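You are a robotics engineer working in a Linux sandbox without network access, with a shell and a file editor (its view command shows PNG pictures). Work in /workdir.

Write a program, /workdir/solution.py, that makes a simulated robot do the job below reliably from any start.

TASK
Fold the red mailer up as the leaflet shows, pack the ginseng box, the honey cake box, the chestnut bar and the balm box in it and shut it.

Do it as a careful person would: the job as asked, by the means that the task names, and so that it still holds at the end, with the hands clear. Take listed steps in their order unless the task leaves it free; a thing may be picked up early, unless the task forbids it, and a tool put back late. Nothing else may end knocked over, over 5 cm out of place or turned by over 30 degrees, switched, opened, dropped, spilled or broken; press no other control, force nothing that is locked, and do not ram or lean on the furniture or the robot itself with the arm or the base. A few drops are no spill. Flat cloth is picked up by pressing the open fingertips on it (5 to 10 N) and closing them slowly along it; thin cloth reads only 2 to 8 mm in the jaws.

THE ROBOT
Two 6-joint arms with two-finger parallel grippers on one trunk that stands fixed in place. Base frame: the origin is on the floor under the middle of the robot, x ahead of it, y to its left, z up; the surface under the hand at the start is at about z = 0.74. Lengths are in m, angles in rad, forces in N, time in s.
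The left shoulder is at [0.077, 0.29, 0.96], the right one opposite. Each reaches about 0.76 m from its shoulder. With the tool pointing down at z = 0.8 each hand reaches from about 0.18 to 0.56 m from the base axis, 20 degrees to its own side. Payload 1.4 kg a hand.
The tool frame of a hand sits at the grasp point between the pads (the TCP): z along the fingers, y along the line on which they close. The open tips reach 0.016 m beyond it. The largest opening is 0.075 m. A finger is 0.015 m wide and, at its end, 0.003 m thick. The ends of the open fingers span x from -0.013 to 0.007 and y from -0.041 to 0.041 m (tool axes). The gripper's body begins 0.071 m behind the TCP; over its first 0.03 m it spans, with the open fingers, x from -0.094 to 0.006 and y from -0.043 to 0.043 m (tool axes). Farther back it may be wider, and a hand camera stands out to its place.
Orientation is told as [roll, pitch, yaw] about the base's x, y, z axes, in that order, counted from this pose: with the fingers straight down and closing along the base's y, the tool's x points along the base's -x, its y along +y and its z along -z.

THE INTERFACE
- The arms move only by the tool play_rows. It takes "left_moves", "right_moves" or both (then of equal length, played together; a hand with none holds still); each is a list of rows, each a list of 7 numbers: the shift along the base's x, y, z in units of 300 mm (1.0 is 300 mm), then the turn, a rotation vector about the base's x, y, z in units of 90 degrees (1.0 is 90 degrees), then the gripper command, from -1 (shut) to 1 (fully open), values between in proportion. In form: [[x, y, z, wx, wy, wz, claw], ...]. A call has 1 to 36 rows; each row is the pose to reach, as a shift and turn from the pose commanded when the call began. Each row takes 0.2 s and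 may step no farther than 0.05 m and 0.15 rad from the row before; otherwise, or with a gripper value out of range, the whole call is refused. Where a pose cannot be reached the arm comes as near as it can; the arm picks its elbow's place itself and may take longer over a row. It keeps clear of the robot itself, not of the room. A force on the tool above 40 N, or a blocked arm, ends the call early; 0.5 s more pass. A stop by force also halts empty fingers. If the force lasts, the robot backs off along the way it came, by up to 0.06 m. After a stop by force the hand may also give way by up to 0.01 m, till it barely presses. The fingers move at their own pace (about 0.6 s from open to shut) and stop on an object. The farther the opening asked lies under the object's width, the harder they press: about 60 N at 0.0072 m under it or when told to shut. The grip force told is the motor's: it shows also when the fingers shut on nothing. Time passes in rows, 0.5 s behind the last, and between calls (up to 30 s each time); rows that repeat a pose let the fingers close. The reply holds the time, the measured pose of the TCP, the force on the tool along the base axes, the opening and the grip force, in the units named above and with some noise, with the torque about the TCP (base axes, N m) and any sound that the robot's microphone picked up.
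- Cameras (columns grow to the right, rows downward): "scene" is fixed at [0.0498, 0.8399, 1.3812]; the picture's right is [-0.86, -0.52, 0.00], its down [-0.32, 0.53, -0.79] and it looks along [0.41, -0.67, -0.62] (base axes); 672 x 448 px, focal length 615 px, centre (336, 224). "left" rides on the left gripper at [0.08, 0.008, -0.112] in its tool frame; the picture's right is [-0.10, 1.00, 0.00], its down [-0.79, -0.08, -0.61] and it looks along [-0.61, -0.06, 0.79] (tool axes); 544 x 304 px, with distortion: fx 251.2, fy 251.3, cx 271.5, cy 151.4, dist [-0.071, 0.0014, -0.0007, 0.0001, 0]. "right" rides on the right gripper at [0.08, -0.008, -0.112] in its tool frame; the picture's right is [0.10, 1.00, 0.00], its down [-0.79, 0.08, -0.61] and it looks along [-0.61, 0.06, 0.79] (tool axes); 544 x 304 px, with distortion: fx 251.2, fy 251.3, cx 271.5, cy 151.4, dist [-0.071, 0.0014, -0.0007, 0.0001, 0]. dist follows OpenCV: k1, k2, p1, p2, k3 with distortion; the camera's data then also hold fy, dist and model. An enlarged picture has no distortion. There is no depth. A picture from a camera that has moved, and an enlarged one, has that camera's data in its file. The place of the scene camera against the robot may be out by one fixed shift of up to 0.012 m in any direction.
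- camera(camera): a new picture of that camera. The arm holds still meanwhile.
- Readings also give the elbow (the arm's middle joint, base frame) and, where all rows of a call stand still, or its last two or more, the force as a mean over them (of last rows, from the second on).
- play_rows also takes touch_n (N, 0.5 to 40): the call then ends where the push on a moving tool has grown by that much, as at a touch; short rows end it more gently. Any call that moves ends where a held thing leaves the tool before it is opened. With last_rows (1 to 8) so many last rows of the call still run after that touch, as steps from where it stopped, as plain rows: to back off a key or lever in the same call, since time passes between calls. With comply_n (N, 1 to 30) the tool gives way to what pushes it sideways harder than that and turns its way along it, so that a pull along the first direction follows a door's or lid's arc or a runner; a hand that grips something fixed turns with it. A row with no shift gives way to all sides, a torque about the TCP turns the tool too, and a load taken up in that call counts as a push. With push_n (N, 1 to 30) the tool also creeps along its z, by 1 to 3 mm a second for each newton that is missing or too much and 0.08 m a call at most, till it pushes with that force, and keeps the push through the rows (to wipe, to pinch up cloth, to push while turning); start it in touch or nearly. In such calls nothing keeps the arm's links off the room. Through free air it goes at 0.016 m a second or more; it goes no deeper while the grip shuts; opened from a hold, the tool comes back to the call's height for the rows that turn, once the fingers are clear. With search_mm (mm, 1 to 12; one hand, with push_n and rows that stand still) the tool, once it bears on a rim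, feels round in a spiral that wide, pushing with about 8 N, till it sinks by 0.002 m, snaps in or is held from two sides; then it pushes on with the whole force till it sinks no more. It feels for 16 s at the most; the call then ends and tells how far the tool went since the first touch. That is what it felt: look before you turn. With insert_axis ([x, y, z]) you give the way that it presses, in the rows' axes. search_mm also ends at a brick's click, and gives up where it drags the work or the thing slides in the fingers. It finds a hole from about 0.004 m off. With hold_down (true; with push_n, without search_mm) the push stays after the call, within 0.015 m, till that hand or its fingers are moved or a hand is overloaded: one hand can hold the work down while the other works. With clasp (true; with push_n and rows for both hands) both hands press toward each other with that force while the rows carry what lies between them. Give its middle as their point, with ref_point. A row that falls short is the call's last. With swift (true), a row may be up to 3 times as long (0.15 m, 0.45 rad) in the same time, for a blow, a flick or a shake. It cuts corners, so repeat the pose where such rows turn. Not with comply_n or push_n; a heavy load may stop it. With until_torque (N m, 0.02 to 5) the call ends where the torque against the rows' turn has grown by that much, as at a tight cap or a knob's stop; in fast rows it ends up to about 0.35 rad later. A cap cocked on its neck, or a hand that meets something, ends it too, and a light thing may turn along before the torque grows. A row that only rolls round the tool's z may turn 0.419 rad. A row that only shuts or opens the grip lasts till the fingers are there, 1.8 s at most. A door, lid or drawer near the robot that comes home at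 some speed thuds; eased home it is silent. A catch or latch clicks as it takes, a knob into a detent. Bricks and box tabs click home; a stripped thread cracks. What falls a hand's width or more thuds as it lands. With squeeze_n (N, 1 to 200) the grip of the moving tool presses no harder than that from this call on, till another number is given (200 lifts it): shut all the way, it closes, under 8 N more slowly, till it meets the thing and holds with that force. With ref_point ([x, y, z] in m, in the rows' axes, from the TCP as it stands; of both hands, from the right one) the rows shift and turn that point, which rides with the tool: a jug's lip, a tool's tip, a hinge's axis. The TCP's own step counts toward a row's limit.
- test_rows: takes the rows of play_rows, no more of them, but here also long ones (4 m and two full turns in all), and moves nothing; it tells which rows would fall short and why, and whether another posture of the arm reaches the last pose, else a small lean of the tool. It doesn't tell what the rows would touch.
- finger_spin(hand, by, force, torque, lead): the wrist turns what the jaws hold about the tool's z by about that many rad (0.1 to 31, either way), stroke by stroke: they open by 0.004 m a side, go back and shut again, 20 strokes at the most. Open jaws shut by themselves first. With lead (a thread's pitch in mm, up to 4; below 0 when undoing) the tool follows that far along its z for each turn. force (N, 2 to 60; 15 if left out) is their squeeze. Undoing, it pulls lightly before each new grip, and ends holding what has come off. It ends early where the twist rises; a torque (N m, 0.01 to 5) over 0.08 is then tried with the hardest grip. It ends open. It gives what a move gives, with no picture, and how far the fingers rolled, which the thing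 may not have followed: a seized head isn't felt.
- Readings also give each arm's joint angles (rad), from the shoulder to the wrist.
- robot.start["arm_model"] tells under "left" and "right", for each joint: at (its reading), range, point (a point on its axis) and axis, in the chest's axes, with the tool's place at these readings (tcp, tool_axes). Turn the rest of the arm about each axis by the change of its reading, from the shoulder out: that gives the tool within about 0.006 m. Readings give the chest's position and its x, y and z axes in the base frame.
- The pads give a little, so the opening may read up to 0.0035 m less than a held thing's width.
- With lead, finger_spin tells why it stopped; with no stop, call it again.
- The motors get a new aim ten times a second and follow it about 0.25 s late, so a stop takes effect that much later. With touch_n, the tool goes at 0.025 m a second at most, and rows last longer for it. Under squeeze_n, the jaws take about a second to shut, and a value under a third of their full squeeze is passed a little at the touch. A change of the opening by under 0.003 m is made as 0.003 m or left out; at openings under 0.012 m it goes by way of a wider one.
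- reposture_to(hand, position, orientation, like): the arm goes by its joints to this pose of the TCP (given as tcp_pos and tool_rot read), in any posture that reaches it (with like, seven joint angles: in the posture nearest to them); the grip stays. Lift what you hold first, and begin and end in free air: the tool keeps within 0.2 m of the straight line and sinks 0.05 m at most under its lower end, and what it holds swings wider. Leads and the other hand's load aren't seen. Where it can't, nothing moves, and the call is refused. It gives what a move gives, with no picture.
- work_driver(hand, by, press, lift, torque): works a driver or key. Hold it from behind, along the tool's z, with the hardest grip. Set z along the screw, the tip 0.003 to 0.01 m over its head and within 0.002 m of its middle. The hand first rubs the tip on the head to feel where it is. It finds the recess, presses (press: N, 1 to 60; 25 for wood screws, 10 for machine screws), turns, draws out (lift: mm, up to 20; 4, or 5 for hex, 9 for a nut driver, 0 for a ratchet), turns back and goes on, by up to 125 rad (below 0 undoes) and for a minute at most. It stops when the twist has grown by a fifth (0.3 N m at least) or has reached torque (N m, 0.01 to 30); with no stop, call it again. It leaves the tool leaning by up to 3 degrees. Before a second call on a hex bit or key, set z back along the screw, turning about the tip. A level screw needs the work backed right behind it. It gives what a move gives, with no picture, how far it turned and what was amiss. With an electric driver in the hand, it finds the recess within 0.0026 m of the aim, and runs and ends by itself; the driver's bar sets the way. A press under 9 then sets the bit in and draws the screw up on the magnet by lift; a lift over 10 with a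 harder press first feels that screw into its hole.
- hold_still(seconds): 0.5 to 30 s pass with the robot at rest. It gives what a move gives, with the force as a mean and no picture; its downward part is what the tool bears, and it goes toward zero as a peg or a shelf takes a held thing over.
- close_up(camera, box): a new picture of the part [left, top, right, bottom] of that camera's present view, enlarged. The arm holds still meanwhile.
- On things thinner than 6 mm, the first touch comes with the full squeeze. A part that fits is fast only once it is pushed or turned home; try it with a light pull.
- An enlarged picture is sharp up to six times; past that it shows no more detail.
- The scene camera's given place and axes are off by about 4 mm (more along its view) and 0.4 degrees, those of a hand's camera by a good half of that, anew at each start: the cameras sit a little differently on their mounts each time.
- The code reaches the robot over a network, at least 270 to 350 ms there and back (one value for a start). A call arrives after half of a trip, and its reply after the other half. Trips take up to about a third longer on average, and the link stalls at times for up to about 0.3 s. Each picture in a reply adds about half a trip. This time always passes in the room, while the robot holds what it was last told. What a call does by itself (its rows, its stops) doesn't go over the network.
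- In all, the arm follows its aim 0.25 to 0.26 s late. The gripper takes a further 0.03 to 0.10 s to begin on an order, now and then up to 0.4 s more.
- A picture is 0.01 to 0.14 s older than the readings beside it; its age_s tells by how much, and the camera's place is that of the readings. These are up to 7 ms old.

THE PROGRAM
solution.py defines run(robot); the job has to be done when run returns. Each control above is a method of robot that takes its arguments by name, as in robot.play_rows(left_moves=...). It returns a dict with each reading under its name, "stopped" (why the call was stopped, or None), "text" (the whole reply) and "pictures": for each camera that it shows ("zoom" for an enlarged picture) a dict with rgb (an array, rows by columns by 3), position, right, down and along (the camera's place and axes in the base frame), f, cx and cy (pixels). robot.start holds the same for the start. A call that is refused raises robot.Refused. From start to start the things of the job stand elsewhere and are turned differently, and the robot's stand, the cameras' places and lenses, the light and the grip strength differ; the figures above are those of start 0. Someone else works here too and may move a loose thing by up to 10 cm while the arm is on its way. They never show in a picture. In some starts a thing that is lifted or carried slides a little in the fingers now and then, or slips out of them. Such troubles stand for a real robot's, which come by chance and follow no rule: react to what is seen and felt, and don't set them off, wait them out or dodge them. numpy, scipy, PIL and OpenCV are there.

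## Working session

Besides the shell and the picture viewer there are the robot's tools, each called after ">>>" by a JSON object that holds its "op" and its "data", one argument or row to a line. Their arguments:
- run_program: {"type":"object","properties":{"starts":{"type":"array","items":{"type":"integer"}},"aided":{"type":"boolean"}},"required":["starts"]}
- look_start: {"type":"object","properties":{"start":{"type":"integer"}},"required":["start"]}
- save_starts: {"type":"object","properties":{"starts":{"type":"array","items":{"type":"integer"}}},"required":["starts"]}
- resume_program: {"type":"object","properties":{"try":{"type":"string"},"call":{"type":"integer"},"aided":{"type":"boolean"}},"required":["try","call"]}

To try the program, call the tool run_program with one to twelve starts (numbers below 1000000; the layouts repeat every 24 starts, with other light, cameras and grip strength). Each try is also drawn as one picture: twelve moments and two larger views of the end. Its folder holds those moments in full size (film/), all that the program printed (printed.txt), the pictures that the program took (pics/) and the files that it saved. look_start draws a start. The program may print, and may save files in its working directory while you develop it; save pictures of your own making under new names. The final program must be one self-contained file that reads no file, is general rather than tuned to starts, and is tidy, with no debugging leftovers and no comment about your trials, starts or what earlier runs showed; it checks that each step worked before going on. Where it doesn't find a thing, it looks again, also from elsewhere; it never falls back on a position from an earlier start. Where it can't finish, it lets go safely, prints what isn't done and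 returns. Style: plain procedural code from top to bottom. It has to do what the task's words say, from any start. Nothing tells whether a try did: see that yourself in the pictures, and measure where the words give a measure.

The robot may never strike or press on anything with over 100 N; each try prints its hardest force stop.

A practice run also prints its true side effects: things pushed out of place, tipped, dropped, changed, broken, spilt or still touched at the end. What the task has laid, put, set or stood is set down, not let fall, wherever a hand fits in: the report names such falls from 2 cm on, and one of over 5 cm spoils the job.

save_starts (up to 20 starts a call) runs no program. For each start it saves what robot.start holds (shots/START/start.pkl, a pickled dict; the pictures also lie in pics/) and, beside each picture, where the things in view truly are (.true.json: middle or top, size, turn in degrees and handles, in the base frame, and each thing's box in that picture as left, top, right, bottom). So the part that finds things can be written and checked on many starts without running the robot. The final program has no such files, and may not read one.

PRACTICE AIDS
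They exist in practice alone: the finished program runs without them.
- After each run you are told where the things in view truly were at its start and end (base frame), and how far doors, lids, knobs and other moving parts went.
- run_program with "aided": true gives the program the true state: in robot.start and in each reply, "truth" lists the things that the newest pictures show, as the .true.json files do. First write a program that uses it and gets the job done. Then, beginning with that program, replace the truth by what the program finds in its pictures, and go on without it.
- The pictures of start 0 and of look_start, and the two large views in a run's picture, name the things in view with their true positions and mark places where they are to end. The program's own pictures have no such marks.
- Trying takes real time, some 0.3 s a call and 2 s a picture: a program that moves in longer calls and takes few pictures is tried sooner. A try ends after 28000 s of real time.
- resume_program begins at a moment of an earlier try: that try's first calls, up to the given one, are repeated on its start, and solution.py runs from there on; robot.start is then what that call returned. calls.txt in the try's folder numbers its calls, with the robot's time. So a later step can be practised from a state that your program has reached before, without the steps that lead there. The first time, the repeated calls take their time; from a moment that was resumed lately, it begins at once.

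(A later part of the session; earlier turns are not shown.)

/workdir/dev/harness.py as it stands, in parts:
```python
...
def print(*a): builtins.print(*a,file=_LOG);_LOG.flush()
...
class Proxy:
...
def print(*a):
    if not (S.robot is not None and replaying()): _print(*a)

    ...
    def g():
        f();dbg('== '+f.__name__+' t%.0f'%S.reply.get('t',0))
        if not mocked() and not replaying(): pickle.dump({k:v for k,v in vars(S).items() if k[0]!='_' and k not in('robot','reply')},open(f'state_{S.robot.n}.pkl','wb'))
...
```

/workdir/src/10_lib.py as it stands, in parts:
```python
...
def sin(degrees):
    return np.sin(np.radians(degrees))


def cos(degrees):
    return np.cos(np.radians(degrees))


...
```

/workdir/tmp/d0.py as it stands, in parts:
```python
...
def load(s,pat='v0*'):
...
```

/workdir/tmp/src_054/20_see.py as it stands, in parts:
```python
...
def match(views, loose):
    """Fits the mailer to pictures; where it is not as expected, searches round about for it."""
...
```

```bash
cd /workdir; for s in 0 2 4 6 7 9 11 13 17 18 21 22; do echo "$s: $(grep -h -E 'Stopped|folded, packed' runs/055_start$s/log.txt | cut -c1-70) $(grep -c 'LOOK OFF' runs/055_start$s/log.txt) $(grep -h '^==' runs/055_start$s/log.txt | awk '{printf "%s ",$3 $4}')"; done; for s in 0 7; do cut -c1-200 runs/055_start$s/log.txt; done
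```

```text
0: Stopped: the way of a hand was blocked. Not done: laying the blank str 0 
2: Stopped: the right side wall did not lock. Not done: folding and locki 0 t164#82 t355#153 t511#212 
4: Stopped: the left side wall did not lock. Not done: folding and lockin 0 t164#83 t352#155 t513#214 
6: Stopped: the left side wall did not lock. Not done: folding and lockin 0 t145#78 t318#138 t474#196 
7: Stopped: the way of a hand was blocked. Not done: laying the blank str 0 
9: Stopped: the left side wall did not lock. Not done: folding and lockin 1 t148#74 t333#144 t489#203 
11: Stopped: the right side wall did not lock. Not done: folding and locki 0 t153#81 t346#152 t508#210 
13: Stopped: the left side wall did not lock. Not done: folding and lockin 1 t112#60 t300#131 t455#189 
17: Stopped: the left side wall did not lock. Not done: folding and lockin 0 t196#101 t385#169 t549#227 
18: Stopped: the left side wall did not lock. Not done: folding and lockin 0 t235#128 t494#225 t660#284 
21: Stopped: the way of a hand was blocked. Not done: raising the front an 1 t186#93 
22: Stopped: the chestnut bar was not found. Not done: packing the items,  0 t279#134 t472#204 t628#263 t828#375 
tie [ 2.9 -1.5  0.6] [ 0.   0.4  0.1  0.8  2.3 -2.4] [-0.2  0.1  0.2 -0.2  1.9 -0.4]
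layout 0 table [ 184.  748. -494.  650.] easel [512. 178.] gins[14.  4.] hone[-4.  8.] ches[-0.  2.] balm[ 2. -1.]
sight #34 gins 0.28 0.53 at [357.3 314.7 160.2] err [-0.9  0.8 -0.4] z9 tilt0
sight #36 ches 0.81 0.36 at [ 311.7 -318.7    8.4] err [-0.5  1.3 -0.2] z8 tilt0
plan chestnut bar [ 312. -319.  188.] [ 344. -370.  188.] 14 0
gripped #40 r[-219 -165  4] lag[-1 -1 -0] F[-0  0.2 0.3]  |M[0. 0. 1.] 0
sight #45 ches 0.45 0.02 at [ 332.  -304.3  264. ] err [103.9  68.8  72.4] z8 tilt0
   !! right hand OOR row 4 (row 4: the arm would meet the robot's body; short by 0.018 m and 0.122 rad)
Stopped: the way of a hand was blocked. Not done: laying the blank straight, raising the front and back walls, folding the ears in, folding and locking the side walls, packing the items, folding the w
tie [-2.  -6.3  0.4] [-0.2  0.2  0.4  2.   1.3  2. ] [-0.4  0.2 -0.1 -4.5  2.8 -2.7]
layout 7 table [ 224.  788. -450.  694.] easel [596. 226.] gins[-4. 19.] hone[-2. -3.] ches[-2. -2.] balm[ 0. -2.]
sight #34 ches 0.55 0.50 at [ 477.3 -210.    42.6] err [1.5 0.7 0.2] z8 tilt0
plan chestnut bar [ 477. -210.  223.] [ 452. -358.  223.] 14 0
gripped #38 r[224 193  5] lag[ 0 -1 -0] F[-0.4 0.9 0 ] o33.7 g11 T0.03  |M[0. 0. 1.] 0
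sight #45 ches 0.72 0.31 at [ 450.3 -359.   222. ] err [ 3.5  1.3 -0.4] z8 tilt0
sight #47 balm 0.84 0.54 at [ 654.3 -203.3  273. ] err [3.2 2.3 0.6] z9 tilt0
plan balm box [ 654. -203.  248.] [ 632. -262.  188.] 38 -12
sight #54 balm 0.01 0.02 at [ 664.3 -187.7  267.6] err [-24.4 -52.4   5.2] z9 tilt0
sight #56 balm 0.79 0.30 at [ 718.3 -224.   260.4] err [ 4.5  5.9 -2. ] z9 tilt0
sight #58 balm 0.84 0.56 at [ 718.3 -219.3  262.2] err [-0.1  5.3 -0.2] z9 tilt0
plan balm box [ 718. -219.  237.] [ 644. -250.  162.] 38 -12
   !! right hand OOR row 2 (row 2: the arm is stretched; short by 0.026 m and 0.052 rad)
Stopped: the way of a hand was blocked. Not done: laying the blank straight, raising the front and back walls, folding the ears in, folding and locking the side walls, packing the items, folding the w
   !! right hand OOR row 1 (row 1: the arm is stretched; short by 0.009 m and 0.0 rad)
   !! right hand OOR row 1 (row 1: the arm can't take that pose from this posture; short by 0.012 m and 0.052 rad)
   !! right hand OOR row 1 (row 1: the arm can't take that pose from this posture; short by 0.015 m and 0.0 rad)
```

```bash
cd /workdir && for s in 2 22 6; do echo "=== $s"; sed -n '/== fold_ears/,/== fold_sides\|Stopped/p' runs/055_start$s/log.txt | sed -E 's/ (lbe|lfe|rbe|rfe)=(8[7-9]|9[0-3])//g; s/ (llw|rlw|lwt|rwt|liw|riw)=-?[12]\b//g' | sed -n '/^look.*left outer/,$p' | cut -c1-210 | head -24; done
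```

```text
=== 2
look 0.03 #246 t574 err [ 0.5 -0.5 -0.5] back=75/76 left outer=37/38 
raised #259 l[-120 -17 108] lag[2 2 2] F[-1.3 0.3 -0.2] r[ 63 -69 41] lag[ 12 -10 -6] F[-1.7 -0 10.5] o2.6 g52 T0.14 fw=89 liw=3 low=83 lwt=3 row=36 |M[-2. -2.  2.] -0
rolled #261 l[-99 26 81] lag[-2 -4 -5] F[-0.9 -0.9 2.2] o75.0 fw=89 liw=12 low=90 lwt=66 row=36 |M[-2. -2.  1.] -0
over #262 l[-96 30 50] lag[-5 -5 -4] F[ 0.8 -0.5 2.5] o75.0 bw=88 fw=89 liw=13 low=90 lwt=99 row=36 |M[-2. -2.  1.] -0
deep #263 l[-95 32 34] lag[-2 -7 -8] F[-0.4 -0.4 4.2] o32.6 bw=88 fw=89 liw=47 low=90 lwt=100 row=36 |M[-1. -2.  1.] -0
shut #265 l[-102  32  34] lag[-3 -7 -6] F[-4.2 -2.4 5.4] o16.2 g49 T-0.80 bw=87 fw=89 liw=88 low=90 lwt=79 row=36 |M[-1. -2.  1.] -0
touched #268 l[-102  33  35] lag[-0 0 -0] F[-1.3 -1.1 -0.4] o16.2 g16 T-0.21 bw=87 fw=89 liw=91 low=90 lwt=77 row=36 |M[-1. -1.  2.] -0
pressed #270 l[-104  31  31] lag[-17 -27 -24] F[1.1 2.1 9.1] o15.4 g11 T-0.13 r[ 64 -69 41] lag[ 12 -10 -5] F[-0.9 0.3 14.1] o2.6 g52 T-0.03 bw=87 fw=89 liw=94 low=89 lwt=77 row=36 |M[-1. -1.  1.] -0
shut #273 l[-106  30  35] lag[ 1 -5 -7] F[-1.6 -3.3 7.1] o8.6 g52 T0.01 fw=89 liw=110 low=90 lwt=70 row=36 |M[-1. -2.  1.] -0
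   !! heard: click, click
touched #276 l[-105  24  21] lag[ 0 -0 0] F[-1.8 -1.8 1.4] o12.6 fw=89 liw=98 low=90 lwt=82 row=36 |M[-1. -1.  1.] -0
pressed #278 l[-105  22  18] lag[-14 -22 -18] F[ 1.7 3 10.9] o12.4 r[ 64 -69 41] lag[11 -9 -5] F[ 0.6 -0.4 13.5] o2.6 g52 T0.17 fw=89 liw=88 low=90 lwt=91 row=36 |M[-1. -1.  2.] -0
look 0.02 #286 t642 err [ 1.7 -2.   0.2] back=88/88 left outer=89/90 
raised #299 l[-71 -70 40] lag[-11 -7 -6] F[-3.6 0.3 17.4] o2.6 g52 T-0.65 r[142 -9 102] lag[-23 -6  8] F[13.1 0.5 2.1] fw=90 liw=89 low=90 lwt=91 riw=6 row=65 |M[-12.  -0.   2.] 2
rolled #301 r[104 25 80] lag[-3 -3 -4] F[ 3.6 -3  5.6] o74.2 fw=90 liw=89 low=90 lwt=91 riw=11 row=90 |M[-29.  -2.   1.] 4
over #302 r[93 36 59] lag[ 9 -11 -13] F[-1.1 -0.2 4.4] o74.6 fw=90 liw=89 low=90 lwt=91 riw=12 row=89 |M[-29.  -2.   1.] 4
deep #303 r[81 38 40] lag[ 16 -13 -14] F[-1.4 1.3 4.5] o33.2 fw=90 liw=89 low=90 lwt=91 riw=57 row=89 |M[-29.  -2.   1.] 3
shut #305 r[81 34 39] lag[ 24 -9 -11] F[-3.6 0.7 1.5] o16.8 g52 T0.41 fw=90 liw=89 low=90 lwt=91 riw=67 row=89 |M[-26.  -4.   2.] 2
touched #308 r[80 36 41] lag[-0 0 0] F[0.1 0.7 0.9] o17.0 g22 T0.07 fw=90 liw=89 low=90 lwt=91 riw=68 row=89 |M[-26.  -3.   2.] 2
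pressed #310 l[-84 -72 39] lag[ 2 -5 -6] F[-3.5 0.1 21.3] o2.6 g52 T0.02 r[80 29 34] lag[ 23 -33 -29] F[-2.2 4  7.5] o16.4 g20 T0.10 fw=90 liw=89 low=90 lwt=91 riw=73 row=89 |M[-26.  -3.   1.] 2
shut #313 r[85 31 37] lag[20 -6 -9] F[ 0 -8.8 13.8] o15.2 g52 T0.47 fw=90 liw=89 low=90 lwt=91 riw=80 row=89 |M[-23.  -5.   1.] 1
touched #316 r[83 34 39] lag[0 0 0] F[ 0.4 0.8 -0.1] o15.6 g16 T0.09 fw=90 liw=89 low=90 lwt=91 riw=82 row=89 |M[-23.  -4.   2.] 1
pressed #318 l[-82 -73 39] lag[ 1 -4 -6] F[-4.3 0.6 22.4] o2.6 g52 T-0.29 r[82 28 34] lag[ 19 -32 -27] F[-0.6 4.5 7 ] o15.0 g14 T0.04 fw=90 liw=89 low=90 lwt=91 riw=86 row=89 |M[-23.  -4.   1.] 1
shut #321 r[88 30 35] lag[17 -5 -7] F[-0.6 -6.9 9.9] o14.0 g42 T0.34 fw=90 liw=89 low=90 lwt=90 riw=92 row=89 |M[-21.  -6.   1.] -0
=== 22
look 0.02 #296 t689 err [-1.9  1.5 -0.6] back=73/73 left outer=35/36 
raised #309 l[-120 -15 108] lag[2 0 2] F[-1.4 0.1 0.4] r[ 62 -65 41] lag[ 4 -2 -5] F[ 0.7 -0.1 13.2] o2.4 g51 T0.11 fw=89 liw=3 low=81 lwt=4 row=36 |M[3. 4. 2.] -0
rolled #311 l[-100  25  80] lag[-1 -3 -4] F[-1.1 -0.4 2.7] o74.9 fw=89 liw=12 low=90 lwt=65 row=36 |M[3. 5. 1.] -0
over #312 l[-96 31 53] lag[-6 -6 -7] F[0.4 0.2 2.2] o74.9 bw=85 fw=89 liw=14 low=90 lwt=95 row=36 |M[3. 5. 1.] -0
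deep #313 l[-91 33 34] lag[-6 -8 -8] F[1.8 0.2 2.4] o33.3 bw=86 fw=89 liw=45 low=90 lwt=99 row=36 |M[3. 5. 1.] -0
shut #315 l[-99 32 35] lag[-6 -7 -7] F[-1.4 -1.9 3.4] o15.7 g50 T-0.62 bw=86 fw=89 liw=86 low=89 lwt=81 row=36 |M[3. 4. 1.] -0
touched #318 l[-100  33  35] lag[ 0 -0 -0] F[-0.1 -0.1 -0.7] o16.1 g13 T-0.14 bw=86 fw=89 liw=87 low=89 lwt=81 row=36 |M[3. 5. 2.] -0
pressed #320 l[-100  30  30] lag[-17 -27 -24] F[-0.1 2.7 7.9] o15.7 g11 T-0.06 r[ 61 -64 41] lag[ 4 -3 -4] F[ 1.4 -2.2 14.6] o2.4 g51 T0.04 bw=86 fw=89 liw=90 low=89 lwt=79 row=36 |M[3. 5. 1.] -0
shut #323 l[-104  31  34] lag[-1 -6 -6] F[-1.8 -1.2 4.6] o8.8 g50 T0.19 fw=88 liw=106 low=90 lwt=75 row=36 |M[2. 4. 1.] 1
   !! heard: click, click
touched #326 l[-105  24  19] lag[0 0 0] F[-0.2 -0.3 0.3] o12.6 fw=89 liw=92 low=90 lwt=88 row=36 |M[2. 4. 1.] 1
pressed #328 l[-105  21  16] lag[-16 -22 -19] F[ 0.8 3.1 12.1] o12.6 r[ 61 -64 41] lag[ 4 -4 -4] F[ 1.1 -0.7 13.8] o2.4 g51 T0.05 fw=89 liw=90 low=90 lwt=90 row=36 |M[2. 4. 1.] 1
look 0.02 #336 t756 err [ 1.6 -2.9  0. ] back=89/85 left outer=86/90 
raised #348 l[-65 -68 42] lag[-7 -4 -6] F[-1.5 -1.2 18 ] o2.4 g51 T-0.12 r[138 -12 103] lag[-20 -3  7] F[9.5 0.4 5.3] fw=90 liw=90 low=90 lwt=89 riw=6 rlw=32 row=67 rwt=7 |M[-5.  2.  1.] 1
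rolled #350 r[116 26 82] lag[-15 -4 -6] F[ 6.3 -2.6 6.2] o74.5 fw=90 liw=90 low=90 lwt=89 riw=9 row=90 rwt=50 |M[-11.   9.   1.] 4
over #351 r[94 33 54] lag[ 7 -8 -8] F[-0.9 0.3 1.9] o74.9 fw=90 liw=90 lwt=89 riw=14 rlw=84 row=88 rwt=98 |M[-11.   9.   1.] 4
deep #352 r[87 34 35] lag[10 -9 -9] F[-0 -0.6 2.8] o33.3 fw=90 liw=90 low=90 lwt=89 riw=48 row=89 rwt=98 |M[-11.   8.   1.] 4
shut #354 r[97 32 36] lag[ 8 -7 -8] F[-1 -0.5 5.1] o8.8 g51 T-0.38 fw=90 liw=90 low=90 lwt=89 riw=110 row=90 rwt=70 |M[-9.  7.  1.] 3
touched #357 r[97 29 23] lag[-0 -0 0] F[-0.1 -0.2 0 ] o13.6 fw=90 liw=90 low=90 lwt=89 riw=109 row=90 rwt=70 |M[-8.  7.  2.] 3
pressed #359 l[-65 -66 42] lag[-6 -6 -6] F[-2.1 0.2 16.5] o2.4 g51 T-0.19 r[99 26 20] lag[ 15 -27 -21] F[-1.7 3 10.4] o13.6 fw=90 liw=90 low=90 lwt=89 riw=109 row=90 rwt=70 |M[-8.  7.  2.] 2
shut #362 r[101 24 27] lag[4 1 1] F[-2.2 -0.1 0.2] o8.8 g51 T-0.12 fw=89 liw=90 low=90 lwt=89 riw=105 row=90 rwt=75 |M[-6.  6.  2.] 1
   !! heard: click, click
touched #365 r[102 26 21] lag[-0 -0 -0] F[ 0.1 -0.2 -0.3] o12.6 fw=89 liw=90 low=90 lwt=89 riw=97 row=90 rwt=82 |M[-6.  6.  2.] 1
pressed #367 l[-65 -65 42] lag[-7 -8 -6] F[-0.3 -0.5 15.5] o2.4 g51 T0.06 r[103 23 17] lag[ 13 -25 -20] F[-1.2 2.6 11.2] o12.6 fw=90 liw=90 low=90 lwt=89 riw=90 row=90 rwt=89 |M[-6.  6.  2.] 1
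=== 6
look 0.03 #229 t537 err [-0.4  1.3  0.1] back=75/75 left outer=35/37 
raised #241 l[-122 -17 107] lag[3 2 2] F[-0.7 -0.1 -0.3] r[ 63 -67 41] lag[ 6 -5 -6] F[ 0.4 -0.3 13.5] o2.5 g56 T0.07 fw=90 liw=3 low=82 lwt=4 row=37 |M[1. 1. 2.] -0
rolled #243 l[-100  26  80] lag[-1 -4 -4] F[-1.5 -1.3 2.7] o74.5 fw=90 liw=12 low=90 lwt=64 row=37 |M[1. 1. 1.] -0
over #244 l[-97 31 52] lag[-5 -6 -6] F[1.2 0.1 2 ] o74.5 fw=90 liw=12 low=89 lwt=98 row=37 |M[1. 1. 1.] -0
deep #245 l[-94 33 35] lag[-3 -8 -9] F[-0.6 0  3.8] o32.5 bw=88 fw=90 liw=44 low=90 lwt=100 row=37 |M[1. 1. 1.] -0
shut #247 l[-100  33  35] lag[-5 -8 -7] F[-3.4 -2.8 4 ] o16.0 g56 T-0.80 fw=90 liw=86 low=90 lwt=80 row=37 |M[1. 1. 1.] -0
touched #250 l[-100  34  36] lag[ 0 -0 -0] F[-1.2 -0.1 -0.8] o16.2 g13 T-0.17 fw=90 liw=87 low=90 lwt=81 row=37 |M[1. 1. 2.] -0
pressed #252 l[-102  32  31] lag[-18 -30 -27] F[-0.3 -0.6 14.2] o16.2 g14 T-0.15 r[ 63 -66 40] lag[ 6 -5 -5] F[ 1.5 -1 15.2] o2.5 g56 T0.08 fw=90 liw=88 low=90 lwt=80 row=37 |M[1. 2. 1.] -0
shut #255 l[-104  32  35] lag[-1 -7 -7] F[-2.7 -2.7 6.7] o8.7 g56 T-0.01 fw=90 liw=109 low=90 lwt=71 row=37 |M[1. 1. 1.] -0
touched #258 l[-104  24  20] lag[-1 0 0] F[ 0.2 -0.4 -0.9] o12.6 fw=90 liw=109 low=90 lwt=70 row=37 |M[1. 1. 2.] -0
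pressed #260 l[-106  23  18] lag[-16 -23 -19] F[ 0.2 1.9 11.5] o12.6 r[ 63 -66 41] lag[ 6 -5 -6] F[ 2.1 -0.7 16.1] o2.5 g56 T0.18 fw=90 liw=109 low=90 lwt=70 row=37 |M[1. 1. 2.] -0
shut #263 l[-105  25  27] lag[0 0 1] F[ 0.5 -0.1 -0.4] o8.4 g56 T0.05 fw=90 liw=111 low=90 lwt=69 row=37 |M[1. 1. 1.] -0
touched #266 l[-105  26  21] lag[ 0 -0 -0] F[-1  0.1 0.4] o16.5 fw=89 liw=109 low=90 lwt=69 row=37 |M[1. 2. 2.] -0
pressed #268 l[-106  23  18] lag[-15 -23 -20] F[ 0.6 2 15.1] o16.5 r[ 63 -66 40] lag[ 6 -5 -6] F[ 0.3 -0.1 15.5] o2.5 g56 T-0.01 fw=89 liw=109 low=90 lwt=70 row=37 |M[1. 2. 1.] -0
look 0.02 #276 t618 err [-0.  -0.1 -0.2] back=87/88 left outer=91/90 
Stopped: the left side wall did not lock. Not done: folding and locking the side walls, packing the items, folding the wings and the tuck flap, shutting the lid
```

```bash
cd /workdir && cat tmp/j.py | head -30; cat tmp/ts.py; ls runs/055_start2 | head -30; ls runs/055_start2/film
```

```text
import glob,pickle,numpy as np
for f in sorted(glob.glob('/workdir/runs/*/rec.pkl')):
    F=open(f,'rb');last={};i=0;out=[]
    try:
        while 1:
            n,r=pickle.load(F)
            for t in r.get('truth',[]):
                if t['name'] in('ginseng box','honey cake box','chestnut bar','balm box','red mailer') and 'centre' in t:
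                    p=np.array(t['centre'][:2])
                    if t['name'] in last and np.linalg.norm(p-last[t['name']][0])>.02 and (t['name']!='red mailer' or i<40): out.append((t['name'][:5],last[t['name']][1],i,round(r['t']),np.round((p-last[t['name']][0])*1e3).tolist()))
                    last[t['name']]=p,i
            i+=1
    except EOFError: pass
    if out: print(f.split('/')[3],out[:3])
"""tmp/ts.py run a b [hands] : per-call angles"""
import sys; sys.path.insert(0,'/workdir/tmp')
import numpy as np,glob
from rec import load,pose
d=glob.glob('/workdir/runs/'+sys.argv[1]+'*')[0];R=load(d);a,b=int(sys.argv[2]),int(sys.argv[3]);hs=[h for h in('left','right') if h[0] in (sys.argv[4] if len(sys.argv)>4 else '')]
want=sys.argv[5].split(',') if len(sys.argv)>5 else None
m=None
for i,(n,r) in enumerate(R[:b+1]):
    t={x['name']:x for x in r.get('truth',[])};m=t.get('red mailer',m)
    if i<a: continue
    y=np.radians(m['yaw']);A=np.array([[np.cos(y),-np.sin(y),0],[np.sin(y),np.cos(y),0],[0,0,1]]);o=np.array([*m['centre'][:2],.74]);s=''
    for h in hs:
        if h+'_tcp_pos' in r:
            p,Q=pose(r,h);s+=' '+h[0]+str(np.round(A.T@(p+.016*Q[:,2]-o)*1e3).astype(int))+' F'+str(np.round(A.T@r[h+'_ft_force'],1))
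    ks={''.join(w[0] for w in n.split()[2:]):x['now'] for n,x in sorted(t.items()) if 'now' in x}
    print(i,r.get('t'),' '.join(s.split()),' '.join(f"{k}={v:.0f}" for k,v in ks.items() if (k in want if want else abs(v)>1.5)))
calls.txt
film
film.png
log.txt
pics
printed.txt
rec.idx
rec.pkl
solution.py
state_153.pkl
state_212.pkl
state_82.pkl
v002_left.pkl
v003_right.pkl
v005_left.pkl
v006_right.pkl
v008_left.pkl
v009_right.pkl
v010_scene.pkl
v012_left.pkl
v013_right.pkl
v014_scene.pkl
v016_left.pkl
v017_right.pkl
v019_left.pkl
v020_right.pkl
v022_left.pkl
v023_right.pkl
v025_left.pkl
v026_right.pkl
00_0s.png
01_28s.png
02_86s.png
03_125s.png
04_165s.png
05_244s.png
06_344s.png
07_438s.png
08_542s.png
09_605s.png
10_678s.png
11_742s.png
```

```bash
cd /workdir && cat > tmp/g.sh <<'E'
#!/bin/bash
# tmp/g.sh run 'starts' 'regex' [keep-angles regex] [width]: compact log lines
cd /workdir; for s in $2; do grep -E "$3" runs/$1*_start$s/log.txt | python3 -c "
import sys,re
keep=re.compile('^(${4:-.*})=')
for l in sys.stdin:
    w=[x for x in l.split() if not(re.match(r'^[a-z]{1,3}=-?\d+$',x) and not keep.match(x)) and not re.match(r'^(T-?\d|g\d+$)',x)]
    print('$s',' '.join(w).replace('[ ','[').replace('.]',']').replace('. ',' ')[:${5:-190}])"; done
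E
chmod +x tmp/g.sh; tmp/g.sh 055 "4 9 13 17 18 11" "^(look.*outer|rolled|deep|shut)" "fw|bw|l[iow][wt]|llw|r[iw][wt]|rlw" | awk '{k=$1 $2; if($2=="shut"&&c[k]++>1) next; print}' | cut -c1-170
```

```text
4 look 0.03 #230 t542 err [0.2 -1.1 -0.4] back=72/71 right outer=36/36
4 look 0.03 #248 t575 err [1.7 0.9 0.1] back=71/71 left outer=35/36
4 rolled #263 l[-100 27 80] lag[-1 -5 -4] F[-1.6 -0.3 3.6] o74.9 fw=88 liw=12 low=90 lwt=65 |M[-0 5 1] -1
4 deep #265 l[-93 33 34] lag[-3 -8 -8] F[-0.2 -0.3 3.2] o32.9 bw=83 fw=88 liw=71 llw=-1 low=90 lwt=76 |M[-0 5 1] -1
4 shut #267 l[-103 31 33] lag[-2 -6 -5] F[0.9 2.7 2.3] o8.6 fw=88 liw=108 llw=-1 low=90 lwt=72 |M[1 5 2] -0
4 shut #275 l[-105 26 30] lag[0 -1 -2] F[0.8 1.5 0.7] o8.4 fw=88 liw=111 llw=-1 low=90 lwt=69 |M[-0 4 2] -0
4 look 0.02 #296 t656 err [3.7 0.6 -0.6] back=79/83 left outer=46/51
9 look 0.02 #221 t520 err [0.3 -0.6 -0.3] back=72/72 right outer=35/36
9 look 0.03 #238 t552 err [0.3 1.9 -0.6] back=71/71 left outer=35/37
9 rolled #253 l[-101 29 83] lag[-0 -7 -7] F[-1.5 -0.5 3.8] o74.9 fw=90 liw=53 llw=-10 low=90 lwt=24 rwt=1 |M[4 -0 1] -0
9 deep #255 l[-89 58 65] lag[-8 -33 -39] F[-4.1 -7.7 22.8] o33.8 bw=69 fw=90 liw=88 llw=-10 low=91 lwt=9 rwt=1 |M[4 -0 1] -0
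9 shut #257 l[-87 61 69] lag[-18 -36 -41] F[-1 0.5 15.5] bw=70 fw=90 liw=75 llw=-10 low=91 lwt=20 |M[5 -0 1] -1
9 shut #265 l[-78 58 60] lag[-27 -33 -32] F[0.5 5.8 12.7] bw=74 fw=90 liw=90 llw=-10 low=90 lwt=16 |M[3 -4 1] 1
9 look 0.02 #286 t630 err [-6.8 3.9 -0.1] back=80/81 left outer=93/51 LOOK OFF
13 look 0.02 #206 t485 err [0.3 -1.3 0.5] back=75/75 right outer=36/36
13 look 0.02 #224 t519 err [-1.2 2.5 0.3] back=74/74 left outer=36/37
13 rolled #239 l[-101 25 80] lag[-0 -3 -4] F[-0.9 0.1 2.3] o74.9 fw=90 liw=12 llw=2 low=90 lwt=65 |M[3 -1 1] -1
13 deep #241 l[-92 31 32] lag[-4 -6 -6] F[1.3 0.6 1.5] o32.8 bw=86 fw=90 liw=50 llw=2 low=89 lwt=98 |M[3 -1 1] -1
13 shut #243 l[-103 30 33] lag[-2 -5 -5] F[0.2 1.2 0.6] o8.6 fw=90 liw=110 llw=2 low=90 lwt=70 |M[3 -1 1] -0
13 shut #251 l[-103 23 28] lag[-2 2 0] F[2.8 0.8 0 ] o8.6 fw=90 liw=110 llw=1 low=90 lwt=70 |M[3 -2 2] -0
13 look 0.02 #273 t601 err [-7.6 3.2 0.2] back=84/84 left outer=54/52 LOOK OFF
17 look 0.03 #244 t578 err [-0.3 0.1 0.2] back=72/72 right outer=36/37
17 look 0.03 #261 t611 err [-1.1 1.4 -0.2] back=71/71 left outer=36/37
17 rolled #275 l[-99 29 83] lag[-2 -7 -7] F[-0.6 -0.4 4.5] o75.0 fw=90 liw=59 llw=-11 low=90 lwt=22 rwt=1 |M[2 0 1] -1
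17 deep #277 l[-89 60 66] lag[-7 -35 -40] F[-5.7 -7.4 23.3] o34.1 bw=69 fw=89 liw=88 llw=-11 low=91 lwt=9 |M[3 1 1] -1
17 shut #279 l[-101 65 72] lag[-4 -40 -44] F[-5.1 0.2 18.7] fw=89 liw=52 llw=-11 low=91 lwt=25 rwt=1 |M[3 1 1] -1
17 shut #287 l[-98 67 70] lag[-7 -42 -42] F[-4.2 5.4 19.2] bw=71 fw=90 liw=61 llw=-11 low=91 lwt=30 |M[4 -0 1] -1
17 look 0.03 #308 t692 err [-5.6 0.1 -1 ] back=73/74 left outer=91/52
18 look 0.03 #302 t691 err [-0.2 -0.2 -0.3] back=75/76 right outer=35/36
18 look 0.04 #318 t726 err [2.3 1 -0.6] back=75/75 left outer=35/36
18 rolled #332 l[-99 26 80] lag[-2 -4 -4] F[-0.5 -0.9 1.9] o75.0 fw=90 liw=12 llw=2 low=90 lwt=67 |M[1 -4 1] 1
18 deep #334 l[-95 32 33] lag[-2 -7 -7] F[0.3 0.9 3.6] o31.3 bw=87 fw=90 liw=49 llw=2 low=90 lwt=99 |M[1 -4 1] 1
18 shut #336 l[-104 32 34] lag[-1 -7 -6] F[0.5 2.2 3.2] o8.7 fw=90 liw=110 llw=2 low=90 lwt=70 |M[2 -3 2] 1
18 shut #344 l[-106 25 26] lag[1 0 2] F[-0.3 -1.7 -0.4] o8.3 fw=90 liw=111 llw=1 low=90 lwt=69 |M[2 -3 1] -0
18 look 0.03 #367 t810 err [4.4 -0.4 -0.9] back=86/85 left outer=89/90
11 look 0.02 #227 t538 err [-1.1 -1.1 -0.4] back=75/76 right outer=36/36
11 look 0.02 #243 t569 err [-0.5 0 -1 ] back=74/74 left outer=36/37
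11 rolled #258 l[-100 27 80] lag[-2 -5 -4] F[-2.1 -1.1 2.6] o74.5 fw=90 liw=12 llw=-6 low=90 lwt=67 |M[1 1 1] -0
11 deep #260 l[-94 32 33] lag[-3 -7 -7] F[-0.2 0 2.7] o31.2 bw=87 fw=90 liw=50 llw=-6 low=90 lwt=99 |M[1 1 1] -0
11 shut #262 l[-104 32 34] lag[-1 -7 -6] F[0.2 0.7 2.6] o8.6 fw=90 liw=110 llw=-6 low=90 lwt=70 |M[1 1 1] -0
11 shut #270 l[-104 24 27] lag[-1 1 1] F[-0.3 -0.3 1 ] o8.6 fw=89 liw=106 llw=-6 low=90 lwt=74 |M[0 2 1] -0
11 look 0.02 #283 t636 err [1.6 -0.7 -0.9] back=89/88 left outer=89/90
11 rolled #298 r[99 27 81] lag[2 -5 -5] F[1.4 -0.8 2.3] o75.0 fw=90 liw=89 low=90 lwt=91 riw=12 rlw=1 rwt=66 |M[-1 -1 1] 1
11 deep #300 r[95 33 34] lag[2 -8 -8] F[-0.4 0.9 3.9] o31.5 fw=90 liw=89 low=90 lwt=91 riw=48 rlw=1 rwt=99 |M[-2 -1 1] 1
11 look 0.01 #333 t726 err [-0.3 -0.8 -0.2] back=90/90 right outer=49/52
```

```bash
cd /workdir && tmp/g.sh 055 "2 4 6 9 11 13 17 18 21 22" "^(look.* front=.*back=[0-9/]* *(LOOK OFF)?$|look.*ear)" | sed -E 's/ #[0-9]+ t[0-9]+ err//; s/(left|right) //g; s/ ear//g' | awk '{printf "%s%s",($1!=p?"\n":" |"),substr($0,($1!=p?1:length($1)+7)); p=$1}' | sed -E 's/\[[^]]*\]//g; s/ 0\.0[0-9] / /g; s/front/f/g; s/back/b/g'
```

```text
2 look  f=79/82 b=37/36 |0.02  f=80/81 b=87/147 |0.02  f=79/82 b=82/82 |0.03  f=76/75 b=80/80 f=90/91 b=88/90 |0.03  f=74/75 b=80/80 |0.02  f=75/76 b=80/80 f=90/91 b=88/90
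4 look  f=71/71 b=33/34 |0.02  f=70/71 b=80/35 |0.03  f=63/71 b=75/74 |0.02  f=69/68 b=74/74 f=90/89 b=87/88 |0.03  f=67/68 b=74/74 |0.02  f=66/67 b=73/73 f=90/90 b=87/90
6 look  f=80/83 b=32/33 |0.03  f=80/82 b=88/37 |0.02  f=76/83 b=84/84 |0.02  f=73/76 b=80/80 f=90/89 b=88/89 |0.02  f=76/76 b=80/80 |0.02  f=77/77 b=79/79 f=90/91 b=87/91
9 look  f=81/82 b=33/34 |0.02  f=81/82 b=83/34 |0.02  f=74/82 b=78/77 |0.02  f=74/76 b=75/75 f=90/90 b=88/89 |0.02  f=70/76 b=75/75 |0.01  f=75/76 b=76/76 f=90/90 b=87/90
11 look  f=80/82 b=36/35 |0.04  f=80/82 b=127/142 |0.02  f=81/82 b=82/82 |0.03  f=77/77 b=80/80 f=90/91 b=88/90 |0.03  f=76/77 b=80/80 |0.02  f=76/76 b=80/80 f=90/92 b=88/90
13 look  f=79/82 b=34/33 |0.02  f=80/82 b=86/35 |0.01  f=77/82 b=80/80 |0.02  f=76/76 b=75/78 f=90/90 b=87/88 |0.02  f=71/76 b=78/78 |0.01  f=75/76 b=79/79 f=90/91 b=87/91
17 look  f=80/82 b=32/33 |0.05  f=80/81 b=128/138 |0.02  f=75/82 b=79/78 |0.03  f=74/76 b=77/76 f=90/90 b=88/89 |0.03  f=74/76 b=76/76 |0.02  f=75/75 b=76/76 f=90/91 b=88/89
18 look  f=78/82 b=36/35 |0.03  f=77/82 b=87/37 |0.03  f=77/82 b=82/82 |0.03  f=78/77 b=78/78 f=90/90 b=87/91 |0.03  f=76/77 b=79/78 |0.03  f=75/76 b=79/79 f=90/90 b=88/92
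21 look  f=82/78 b=28/29 |0.08  f=69/74 b=36/59 LOOK OFF
22 look  f=78/80 b=33/33 |0.04  f=78/80 b=86/134 |0.02  f=75/80 b=80/80 |0.02  f=73/74 b=77/77 f=90/89 b=88/88 |0.02  f=72/74 b=77/77 |0.02  f=74/75 b=77/77 f=90/91 b=88/89
```

```bash
cd /workdir && cat > tmp/tab.py <<'E'
"""tmp/tab.py run side a b : tab position per call"""
import sys; sys.path.insert(0,'/workdir/tmp')
import numpy as np,glob,re
from rec import load,pose
def show(run,side,a,b):
    R=load(glob.glob('/workdir/runs/'+run)[0]);out=[]
    for i,(n,r) in list(enumerate(R))[a:b+1]:
        t={x['name']:x for x in r.get('truth',[])}
        try: o,p,q=[np.radians(t[f'red mailer {side} {k}']['now']) for k in('outer wall','wall top','inner wall')]
        except KeyError: continue
        u=108.3+63*np.cos(o)+6.8*np.cos(o+p)+64*np.cos(o+p+q);z=1.5+63*np.sin(o)+6.8*np.sin(o+p)+64*np.sin(o+p+q)
        out.append(f"{i}:({u:.1f},{z:.1f}) o{r.get(side+'_opening',0)*1e3:.1f}"+('*' if 'click' in r.get('text','') else ''))
    print(run,side,' '.join(out))
if __name__=='__main__':
    for a in sys.argv[1:]:
        run,side,x,y=a.split(',');show(run,{'l':'left','r':'right'}[side],int(x),int(y))
E
python3 tmp/tab.py 055_start2,l,263,279 055_start22,l,313,329 055_start22,r,352,368 055_start11,l,260,277 055_start11,r,300,326 055_start6,l,245,271 055_start18,l,334,360 055_start13,l,241,267 055_start4,l,265,290 049_start9,l,195,230; sed -n 263,279p runs/055_start2/calls.txt | cut -c1-150
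```

```text
263 610.6 s play_rows
264 612.1 s play_rows
265 613.8 s play_rows
266 615.3 s play_rows
267 616.7 s play_rows
268 618.0 s play_rows
269 619.8 s play_rows
270 621.4 s play_rows
271 623.0 s play_rows
272 624.5 s play_rows
273 626.4 s play_rows
274 628.1 s play_rows
275 630.0 s play_rows
276 631.2 s play_rows
277 633.0 s play_rows
278 634.2 s play_rows
279 635.7 s play_rowsTraceback (most recent call last):
  File "/workdir/tmp/tab.py", line 4, in <module>
    from rec import load,pose
ModuleNotFoundError: No module named 'rec'
```

```bash
cd /workdir && cat > tmp/recs.py <<'E'
import pickle,numpy as np
from scipy.spatial.transform import Rotation
def load(d):
    F=open(d+'/rec.pkl','rb');R=[]
    try:
        while 1: R.append(pickle.load(F))
    except EOFError: return R
def pose(r,h): return np.array(r[h+'_tcp_pos']),Rotation.from_euler('xyz',r[h+'_tool_rot']).as_matrix()@np.diag([-1.,1,-1])
E
sed -i 's/from rec import/from recs import/' tmp/tab.py tmp/ts.py; python3 tmp/tab.py 055_start2,l,263,279 055_start22,l,313,329 055_start22,r,352,368 055_start11,l,260,277 055_start11,r,300,326 055_start6,l,245,271 055_start18,l,334,360 055_start13,l,241,267 055_start4,l,265,290
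```

```text
055_start2 left 263:(65.9,9.9) o32.6 264:(84.4,3.3) o18.4 265:(87.5,3.2) o16.2 266:(87.9,3.3) o16.4 267:(88.1,3.3) o16.4 268:(88.5,3.3) o16.2 269:(89.1,3.2) o16.0 270:(90.8,3.2) o15.4 271:(91.3,3.2) o15.2 272:(88.2,3.3) o16.2 273:(102.0,2.8) o8.6 274:(100.8,2.0) o12.6 275:(100.8,1.5) o12.6* 276:(100.8,1.5) o12.6 277:(100.7,0.4) o12.8 278:(100.7,0.5) o12.4 279:(100.7,0.5) o12.6
055_start22 left 313:(63.7,11.5) o33.3 314:(85.6,3.3) o17.1 315:(87.9,3.3) o15.7 316:(88.1,3.3) o16.1 317:(88.3,3.3) o16.1 318:(88.4,3.3) o16.1 319:(88.8,3.3) o16.1 320:(89.7,3.2) o15.7 321:(90.9,3.2) o15.0 322:(89.4,3.2) o15.7 323:(102.0,2.3) o8.8 324:(100.7,1.9) o12.6 325:(100.7,0.8) o12.6* 326:(100.7,0.8) o12.6 327:(100.7,0.5) o12.9 328:(100.7,0.6) o12.6 329:(100.8,0.6) o12.6
055_start22 right 352:(66.1,11.3) o33.3 353:(86.5,3.3) o17.1 354:(102.0,2.8) o8.8 355:(100.4,2.9) o13.6 356:(100.4,2.9) o13.6 357:(100.4,2.9) o13.6 358:(100.2,2.9) o14.0 359:(100.2,2.9) o13.6 360:(100.2,2.9) o13.6 361:(100.2,2.9) o14.0 362:(102.1,2.3) o8.8 363:(100.9,2.2) o12.9 364:(100.8,1.4) o12.6* 365:(100.8,1.4) o12.6 366:(101.4,0.6) o12.9 367:(100.8,0.7) o12.6 368:(100.8,0.7) o12.6
055_start11 left 260:(68.4,8.4) o31.2 261:(88.5,3.3) o16.3 262:(102.0,2.9) o8.6 263:(100.5,2.9) o13.5 264:(100.5,2.9) o13.7 265:(100.6,2.9) o13.5 266:(100.5,2.9) o13.9 267:(100.5,2.9) o13.9 268:(100.5,2.9) o13.7 269:(100.4,2.9) o13.7 270:(102.0,2.3) o8.6 271:(100.7,2.2) o12.5 272:(100.8,1.4) o12.5* 273:(100.8,1.4) o12.5 274:(101.5,0.5) o12.7 275:(100.7,0.5) o12.5 276:(100.7,0.5) o12.5 277:(100.7,0.5) o33.6
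055_start11 right 300:(66.6,9.5) o31.5 301:(86.1,3.3) o17.1 302:(88.9,3.2) o15.2 303:(89.5,3.2) o15.6 304:(89.8,3.2) o15.6 305:(90.0,3.2) o15.4 306:(90.1,3.2) o15.6 307:(91.4,3.2) o15.0 308:(91.8,3.2) o14.8 309:(89.9,3.2) o15.4 310:(101.9,2.8) o8.6 311:(100.5,2.9) o13.5 312:(100.5,2.9) o13.5 313:(100.4,2.9) o13.5 314:(100.4,2.9) o13.9 315:(100.3,2.9) o13.5 316:(100.3,2.9) o13.5 317:(100.2,2.9) o14.3 318:(102.0,3.0) o8.4 319:(92.3,3.6) o16.5 320:(93.2,3.4) o15.8 321:(93.2,3.3) o15.8 322:(93.4,3.1) o16.1 323:(93.5,3.2) o16.0 324:(93.5,3.2) o16.0 325:(93.6,3.2) o15.8 326:(93.6,3.2) o16.0
055_start6 left 245:(63.0,11.9) o32.5 246:(84.9,3.4) o17.4 247:(86.6,3.3) o16.0 248:(87.1,3.3) o16.5 249:(87.6,3.3) o16.2 250:(87.8,3.3) o16.2 251:(87.9,3.3) o16.5 252:(88.1,3.3) o16.2 253:(89.4,3.3) o15.7 254:(86.6,3.3) o16.5 255:(102.0,2.7) o8.7 256:(100.6,2.9) o12.6 257:(100.5,2.9) o12.6 258:(100.5,2.9) o12.6 259:(100.4,2.9) o12.9 260:(100.4,2.9) o12.6 261:(100.3,2.9) o12.6 262:(100.3,2.9) o13.7 263:(102.1,2.9) o8.4 264:(100.6,2.9) o16.5 265:(100.6,2.9) o16.5 266:(100.5,2.9) o16.5 267:(100.5,2.9) o16.8 268:(100.5,2.9) o16.5 269:(100.4,2.9) o16.5 270:(100.4,2.9) o34.4 271:(100.3,2.9) o34.4
055_start18 left 334:(68.0,8.6) o31.3 335:(87.7,3.3) o16.5 336:(101.9,2.8) o8.7 337:(100.4,2.9) o13.8 338:(100.4,2.9) o13.8 339:(100.4,2.9) o13.8 340:(100.3,2.9) o14.1 341:(100.1,2.9) o13.6 342:(100.1,2.9) o13.8 343:(100.0,2.9) o13.6 344:(102.1,2.9) o8.3 345:(97.0,3.1) o12.2 346:(97.7,3.1) o11.9 347:(97.8,3.1) o11.7 348:(98.0,3.0) o12.1 349:(98.1,3.0) o11.9 350:(98.5,3.0) o11.7 351:(95.8,3.1) o13.4 352:(96.1,3.1) o13.3 353:(96.2,3.1) o13.3 354:(102.0,3.0) o8.7 355:(97.4,3.1) o15.6 356:(97.2,3.1) o15.6 357:(97.2,3.1) o15.6 358:(97.2,2.9) o16.0 359:(97.1,3.1) o15.5 360:(97.0,3.1) o15.6
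055_start13 left 241:(67.2,10.1) o32.8 242:(89.2,3.2) o16.0 243:(101.9,2.9) o8.6 244:(100.5,2.9) o13.7 245:(100.5,2.9) o13.7 246:(100.5,2.9) o13.7 247:(100.5,2.9) o14.0 248:(100.4,2.9) o13.7 249:(100.4,2.9) o13.7 250:(100.4,2.9) o13.7 251:(102.0,2.8) o8.6 252:(96.0,3.1) o13.7 253:(97.3,3.2) o14.0 254:(97.1,3.1) o12.1 255:(97.5,3.1) o12.1 256:(97.6,3.0) o12.1 257:(97.6,3.1) o12.1 258:(98.3,3.0) o11.7 259:(94.1,3.2) o14.4 260:(101.9,2.9) o8.6 261:(96.9,3.1) o16.0 262:(95.3,3.1) o16.0 263:(95.3,3.1) o15.6 264:(95.2,3.1) o16.4 265:(95.1,3.1) o15.6 266:(94.8,3.2) o16.0 267:(82.7,6.3) o33.9
055_start4 left 265:(67.1,12.1) o32.9 266:(91.3,3.2) o15.0 267:(102.1,2.6) o8.6 268:(94.4,3.5) o13.9 269:(95.8,3.1) o13.8 270:(95.8,3.1) o13.8 271:(95.7,3.1) o14.0 272:(95.7,3.1) o14.0 273:(95.5,3.3) o13.8 274:(94.7,3.5) o14.2 275:(102.0,3.0) o8.4 276:(94.7,3.7) o14.1 277:(97.2,3.2) o12.5 278:(97.3,3.2) o12.5 279:(98.8,3.0) o12.5 280:(98.8,3.0) o12.3 281:(98.3,3.2) o12.5 282:(95.9,3.5) o13.9 283:(102.0,2.8) o8.5 284:(92.2,4.2) o16.6 285:(93.6,3.4) o15.9 286:(93.8,3.4) o15.9 287:(94.4,3.1) o16.1 288:(94.4,3.1) o15.9 289:(93.7,3.6) o15.9 290:(80.7,7.8) o34.0
```

```bash
cd /workdir
sed -n '/== fold_sides/,$p' runs/055_start22/log.txt | sed -E 's/ [a-z]{2,3}=-?[0-9]+//g' | cut -c1-170; python3 - <<'E'
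import sys;sys.path.insert(0,'/workdir/tmp')
from recs import *
import glob
for d in sorted(glob.glob('/workdir/runs/055*')):
    last={};R=load(d)
    for i,(n,r) in enumerate(R):
        for t in r.get('truth',[]):
            if t['name'] in('ginseng box','honey cake box','chestnut bar','balm box'):
                p=np.array(t['centre'][:2]);h='left' if t['name'][0] in 'gh' else 'right'
                if t['name'] in last and np.linalg.norm(p-last[t['name']][0])>.01 and d[-7:] in('_start0','_start7'):
                    j=last[t['name']][1];print(d[-7:],t['name'],j,i,np.round((p-last[t['name']][0])*1e3),[np.round((np.array(R[k][1][h+'_tcp_pos'])-(*last[t['name']][0],.74))*1e3).tolist() for k in range(j,i+1) if h+'_tcp_pos' in R[k][1]][:4])
                last[t['name']]=p,i
E
```

```text
== fold_sides t828 #375  |M[ 1. -0.  1.] -1
look 0.03 #379 t839 err [-0.1 -0.6  0.6] back=88/89/-1 
sight #381 hone 0.78 0.32 at [425.3 294.3 183. ] err [-3.   3.5  2.4] z9 tilt0
gripped #385 l[-302  59  7] lag[-1 -1 1] F[ 0.3 -0  0.3] o49.7 g9 T-0.02 |M[-1.  0.  1.] -1
carried #387 l[-12  1 36] lag[-2 1 2] F[ 0.3 0.9 -0.4] o49.7 g10 T0.00 |M[-1.  0.  1.] -1
floor #388 l[-12  1  9] lag[0 0 0] F[-0.6 0.2 1 ] o49.7 g9 T-0.03 |M[-1.  0.  1.] -1
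plan inside honey cake box 0.75
   items hone[-13.   3.  12.] y-2 t0 gins[-366.  -63.    9.] y66 t0 balm[547.  50.   9.] y64 t0 ches[ 480. -150.    8.] y50 t0
look 0.10 #398 t880 err [-0.1 -1.6  0.6] back=87/89/-1 
sight #400 gins 0.66 0.82 at [296.  353.  250.2] err [-0.7  2.7  0.6] z9 tilt0
gripped #404 l[-367 -66  6] lag[-0 0 1] F[-0 -0.3 0.1] o41.6 g10 T0.05 l=-1 |M[-2.  0.  1.] -1
carried #406 l[-68  2 38] lag[-1 0 0] F[ 1  0.1 -0.3] o41.6 g10 T0.00 l=-1 |M[-2.  0.  1.] -1
floor #407 l[-71  1 13] lag[0 0 0] F[0.9 0.3 0.7] o41.6 g10 T0.01 l=-1 |M[-2.  0.  1.] -1
plan inside ginseng box 1.92
   items hone[-8.  4. 12.] y-1 t0 gins[-66.   3.  12.] y-1 t0 balm[546.  50.   9.] y64 t0 ches[ 479. -150.    8.] y50 t0
look 0.11 #417 t924 err [-0.1 -2.1  0.5] back=87/89/-1 
sight #419 balm 0.82 0.47 at [ 468.  -552.3  247.8] err [-2.   4.7  0.2] z9 tilt0
gripped #423 r[546 55  8] lag[-1 -0 1] F[ 0.6 -0.4 -0.5] o35.7 g13 T0.00 l=-1 |M[-2.  0.  1.] -1
carried #425 r[40 6 39] lag[-0 -4 -1] F[ 0.1 -0  1.3] o35.7 g14 T0.03 l=-1 |M[-27.  20.   1.] 9
floor #426 r[40 5 37] lag[0 0 0] F[-0.3 -1.2 0.9] o35.7 g14 T0.01 l=-1 |M[-26.  20.   1.] 9
plan inside balm box 0.97
   items hone[-33.  19.  12.] y7 t0 gins[-90.  12.  12.] y8 t0 balm[34.  3. 37.] y-1 t40 ches[ 479. -149.    8.] y50 t0
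look 0.15 #436 t969 err [-0.3 -4.1 -0.2] back=86/89/-2 
sight #438 ches 0.87 0.54 at [ 261.7 -500.7  234.6] err [1.5 4.1 1. ] z8 tilt0
gripped #443 r[ 477 -237  8] lag[ 0 -1 1] F[ 0.7 -0 -0.2] o33.6 g15 T0.00 l=-2 |M[-4.  1.  1.] 0
carried #445 r[76 11 52] lag[ -1 -9 -14] F[-1.2 -4.3 18.6] o33.9 g15 T0.01 l=-2 |M[-30.   5.   1.] 6
floor #446 r[77 13 54] lag[0 0 0] F[ 1.1 -0.6 0.9] o33.6 g15 T0.03 l=-2 |M[-30.   5.   1.] 6
plan inside chestnut bar 0.12
   items hone[-36.   9.  12.] y3 t0 gins[-93.   5.  12.] y4 t0 balm[35. -8. 12.] y6 t0 ches[62.  3. 20.] y4 t90
sight #455 ches 0.00 0.02 at [ 267.  -483.   522.6] err [-259.2 -380.2  -33. ] z20 tilt90
sight #458 ches 0.00 0.03 at [ 272.  -482.   337.2] err [-254.1 -380.6  -38.4] z20 tilt90
sight #460 ches 0.00 0.03 at [ 268.7 -480.3  522.6] err [-256.9 -378.1  -33. ] z20 tilt90
Stopped: the chestnut bar was not found. Not done: packing the items, folding the wings and the tuck flap, shutting the lid
_start0 chestnut bar 36 37 [-42. -44.] [[-4.0, -3.0, 52.0]]
_start0 chestnut bar 37 38 [-27. -28.] [[38.0, 41.0, 52.0], [38.0, 43.0, 16.0]]
_start7 chestnut bar 38 39 [ -27. -147.] [[-3.0, -5.0, 18.0], [-31.0, -147.0, 25.0]]
_start7 balm box 47 48 [ 59. -18.] [[-0.0, -8.0, 37.0]]
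```

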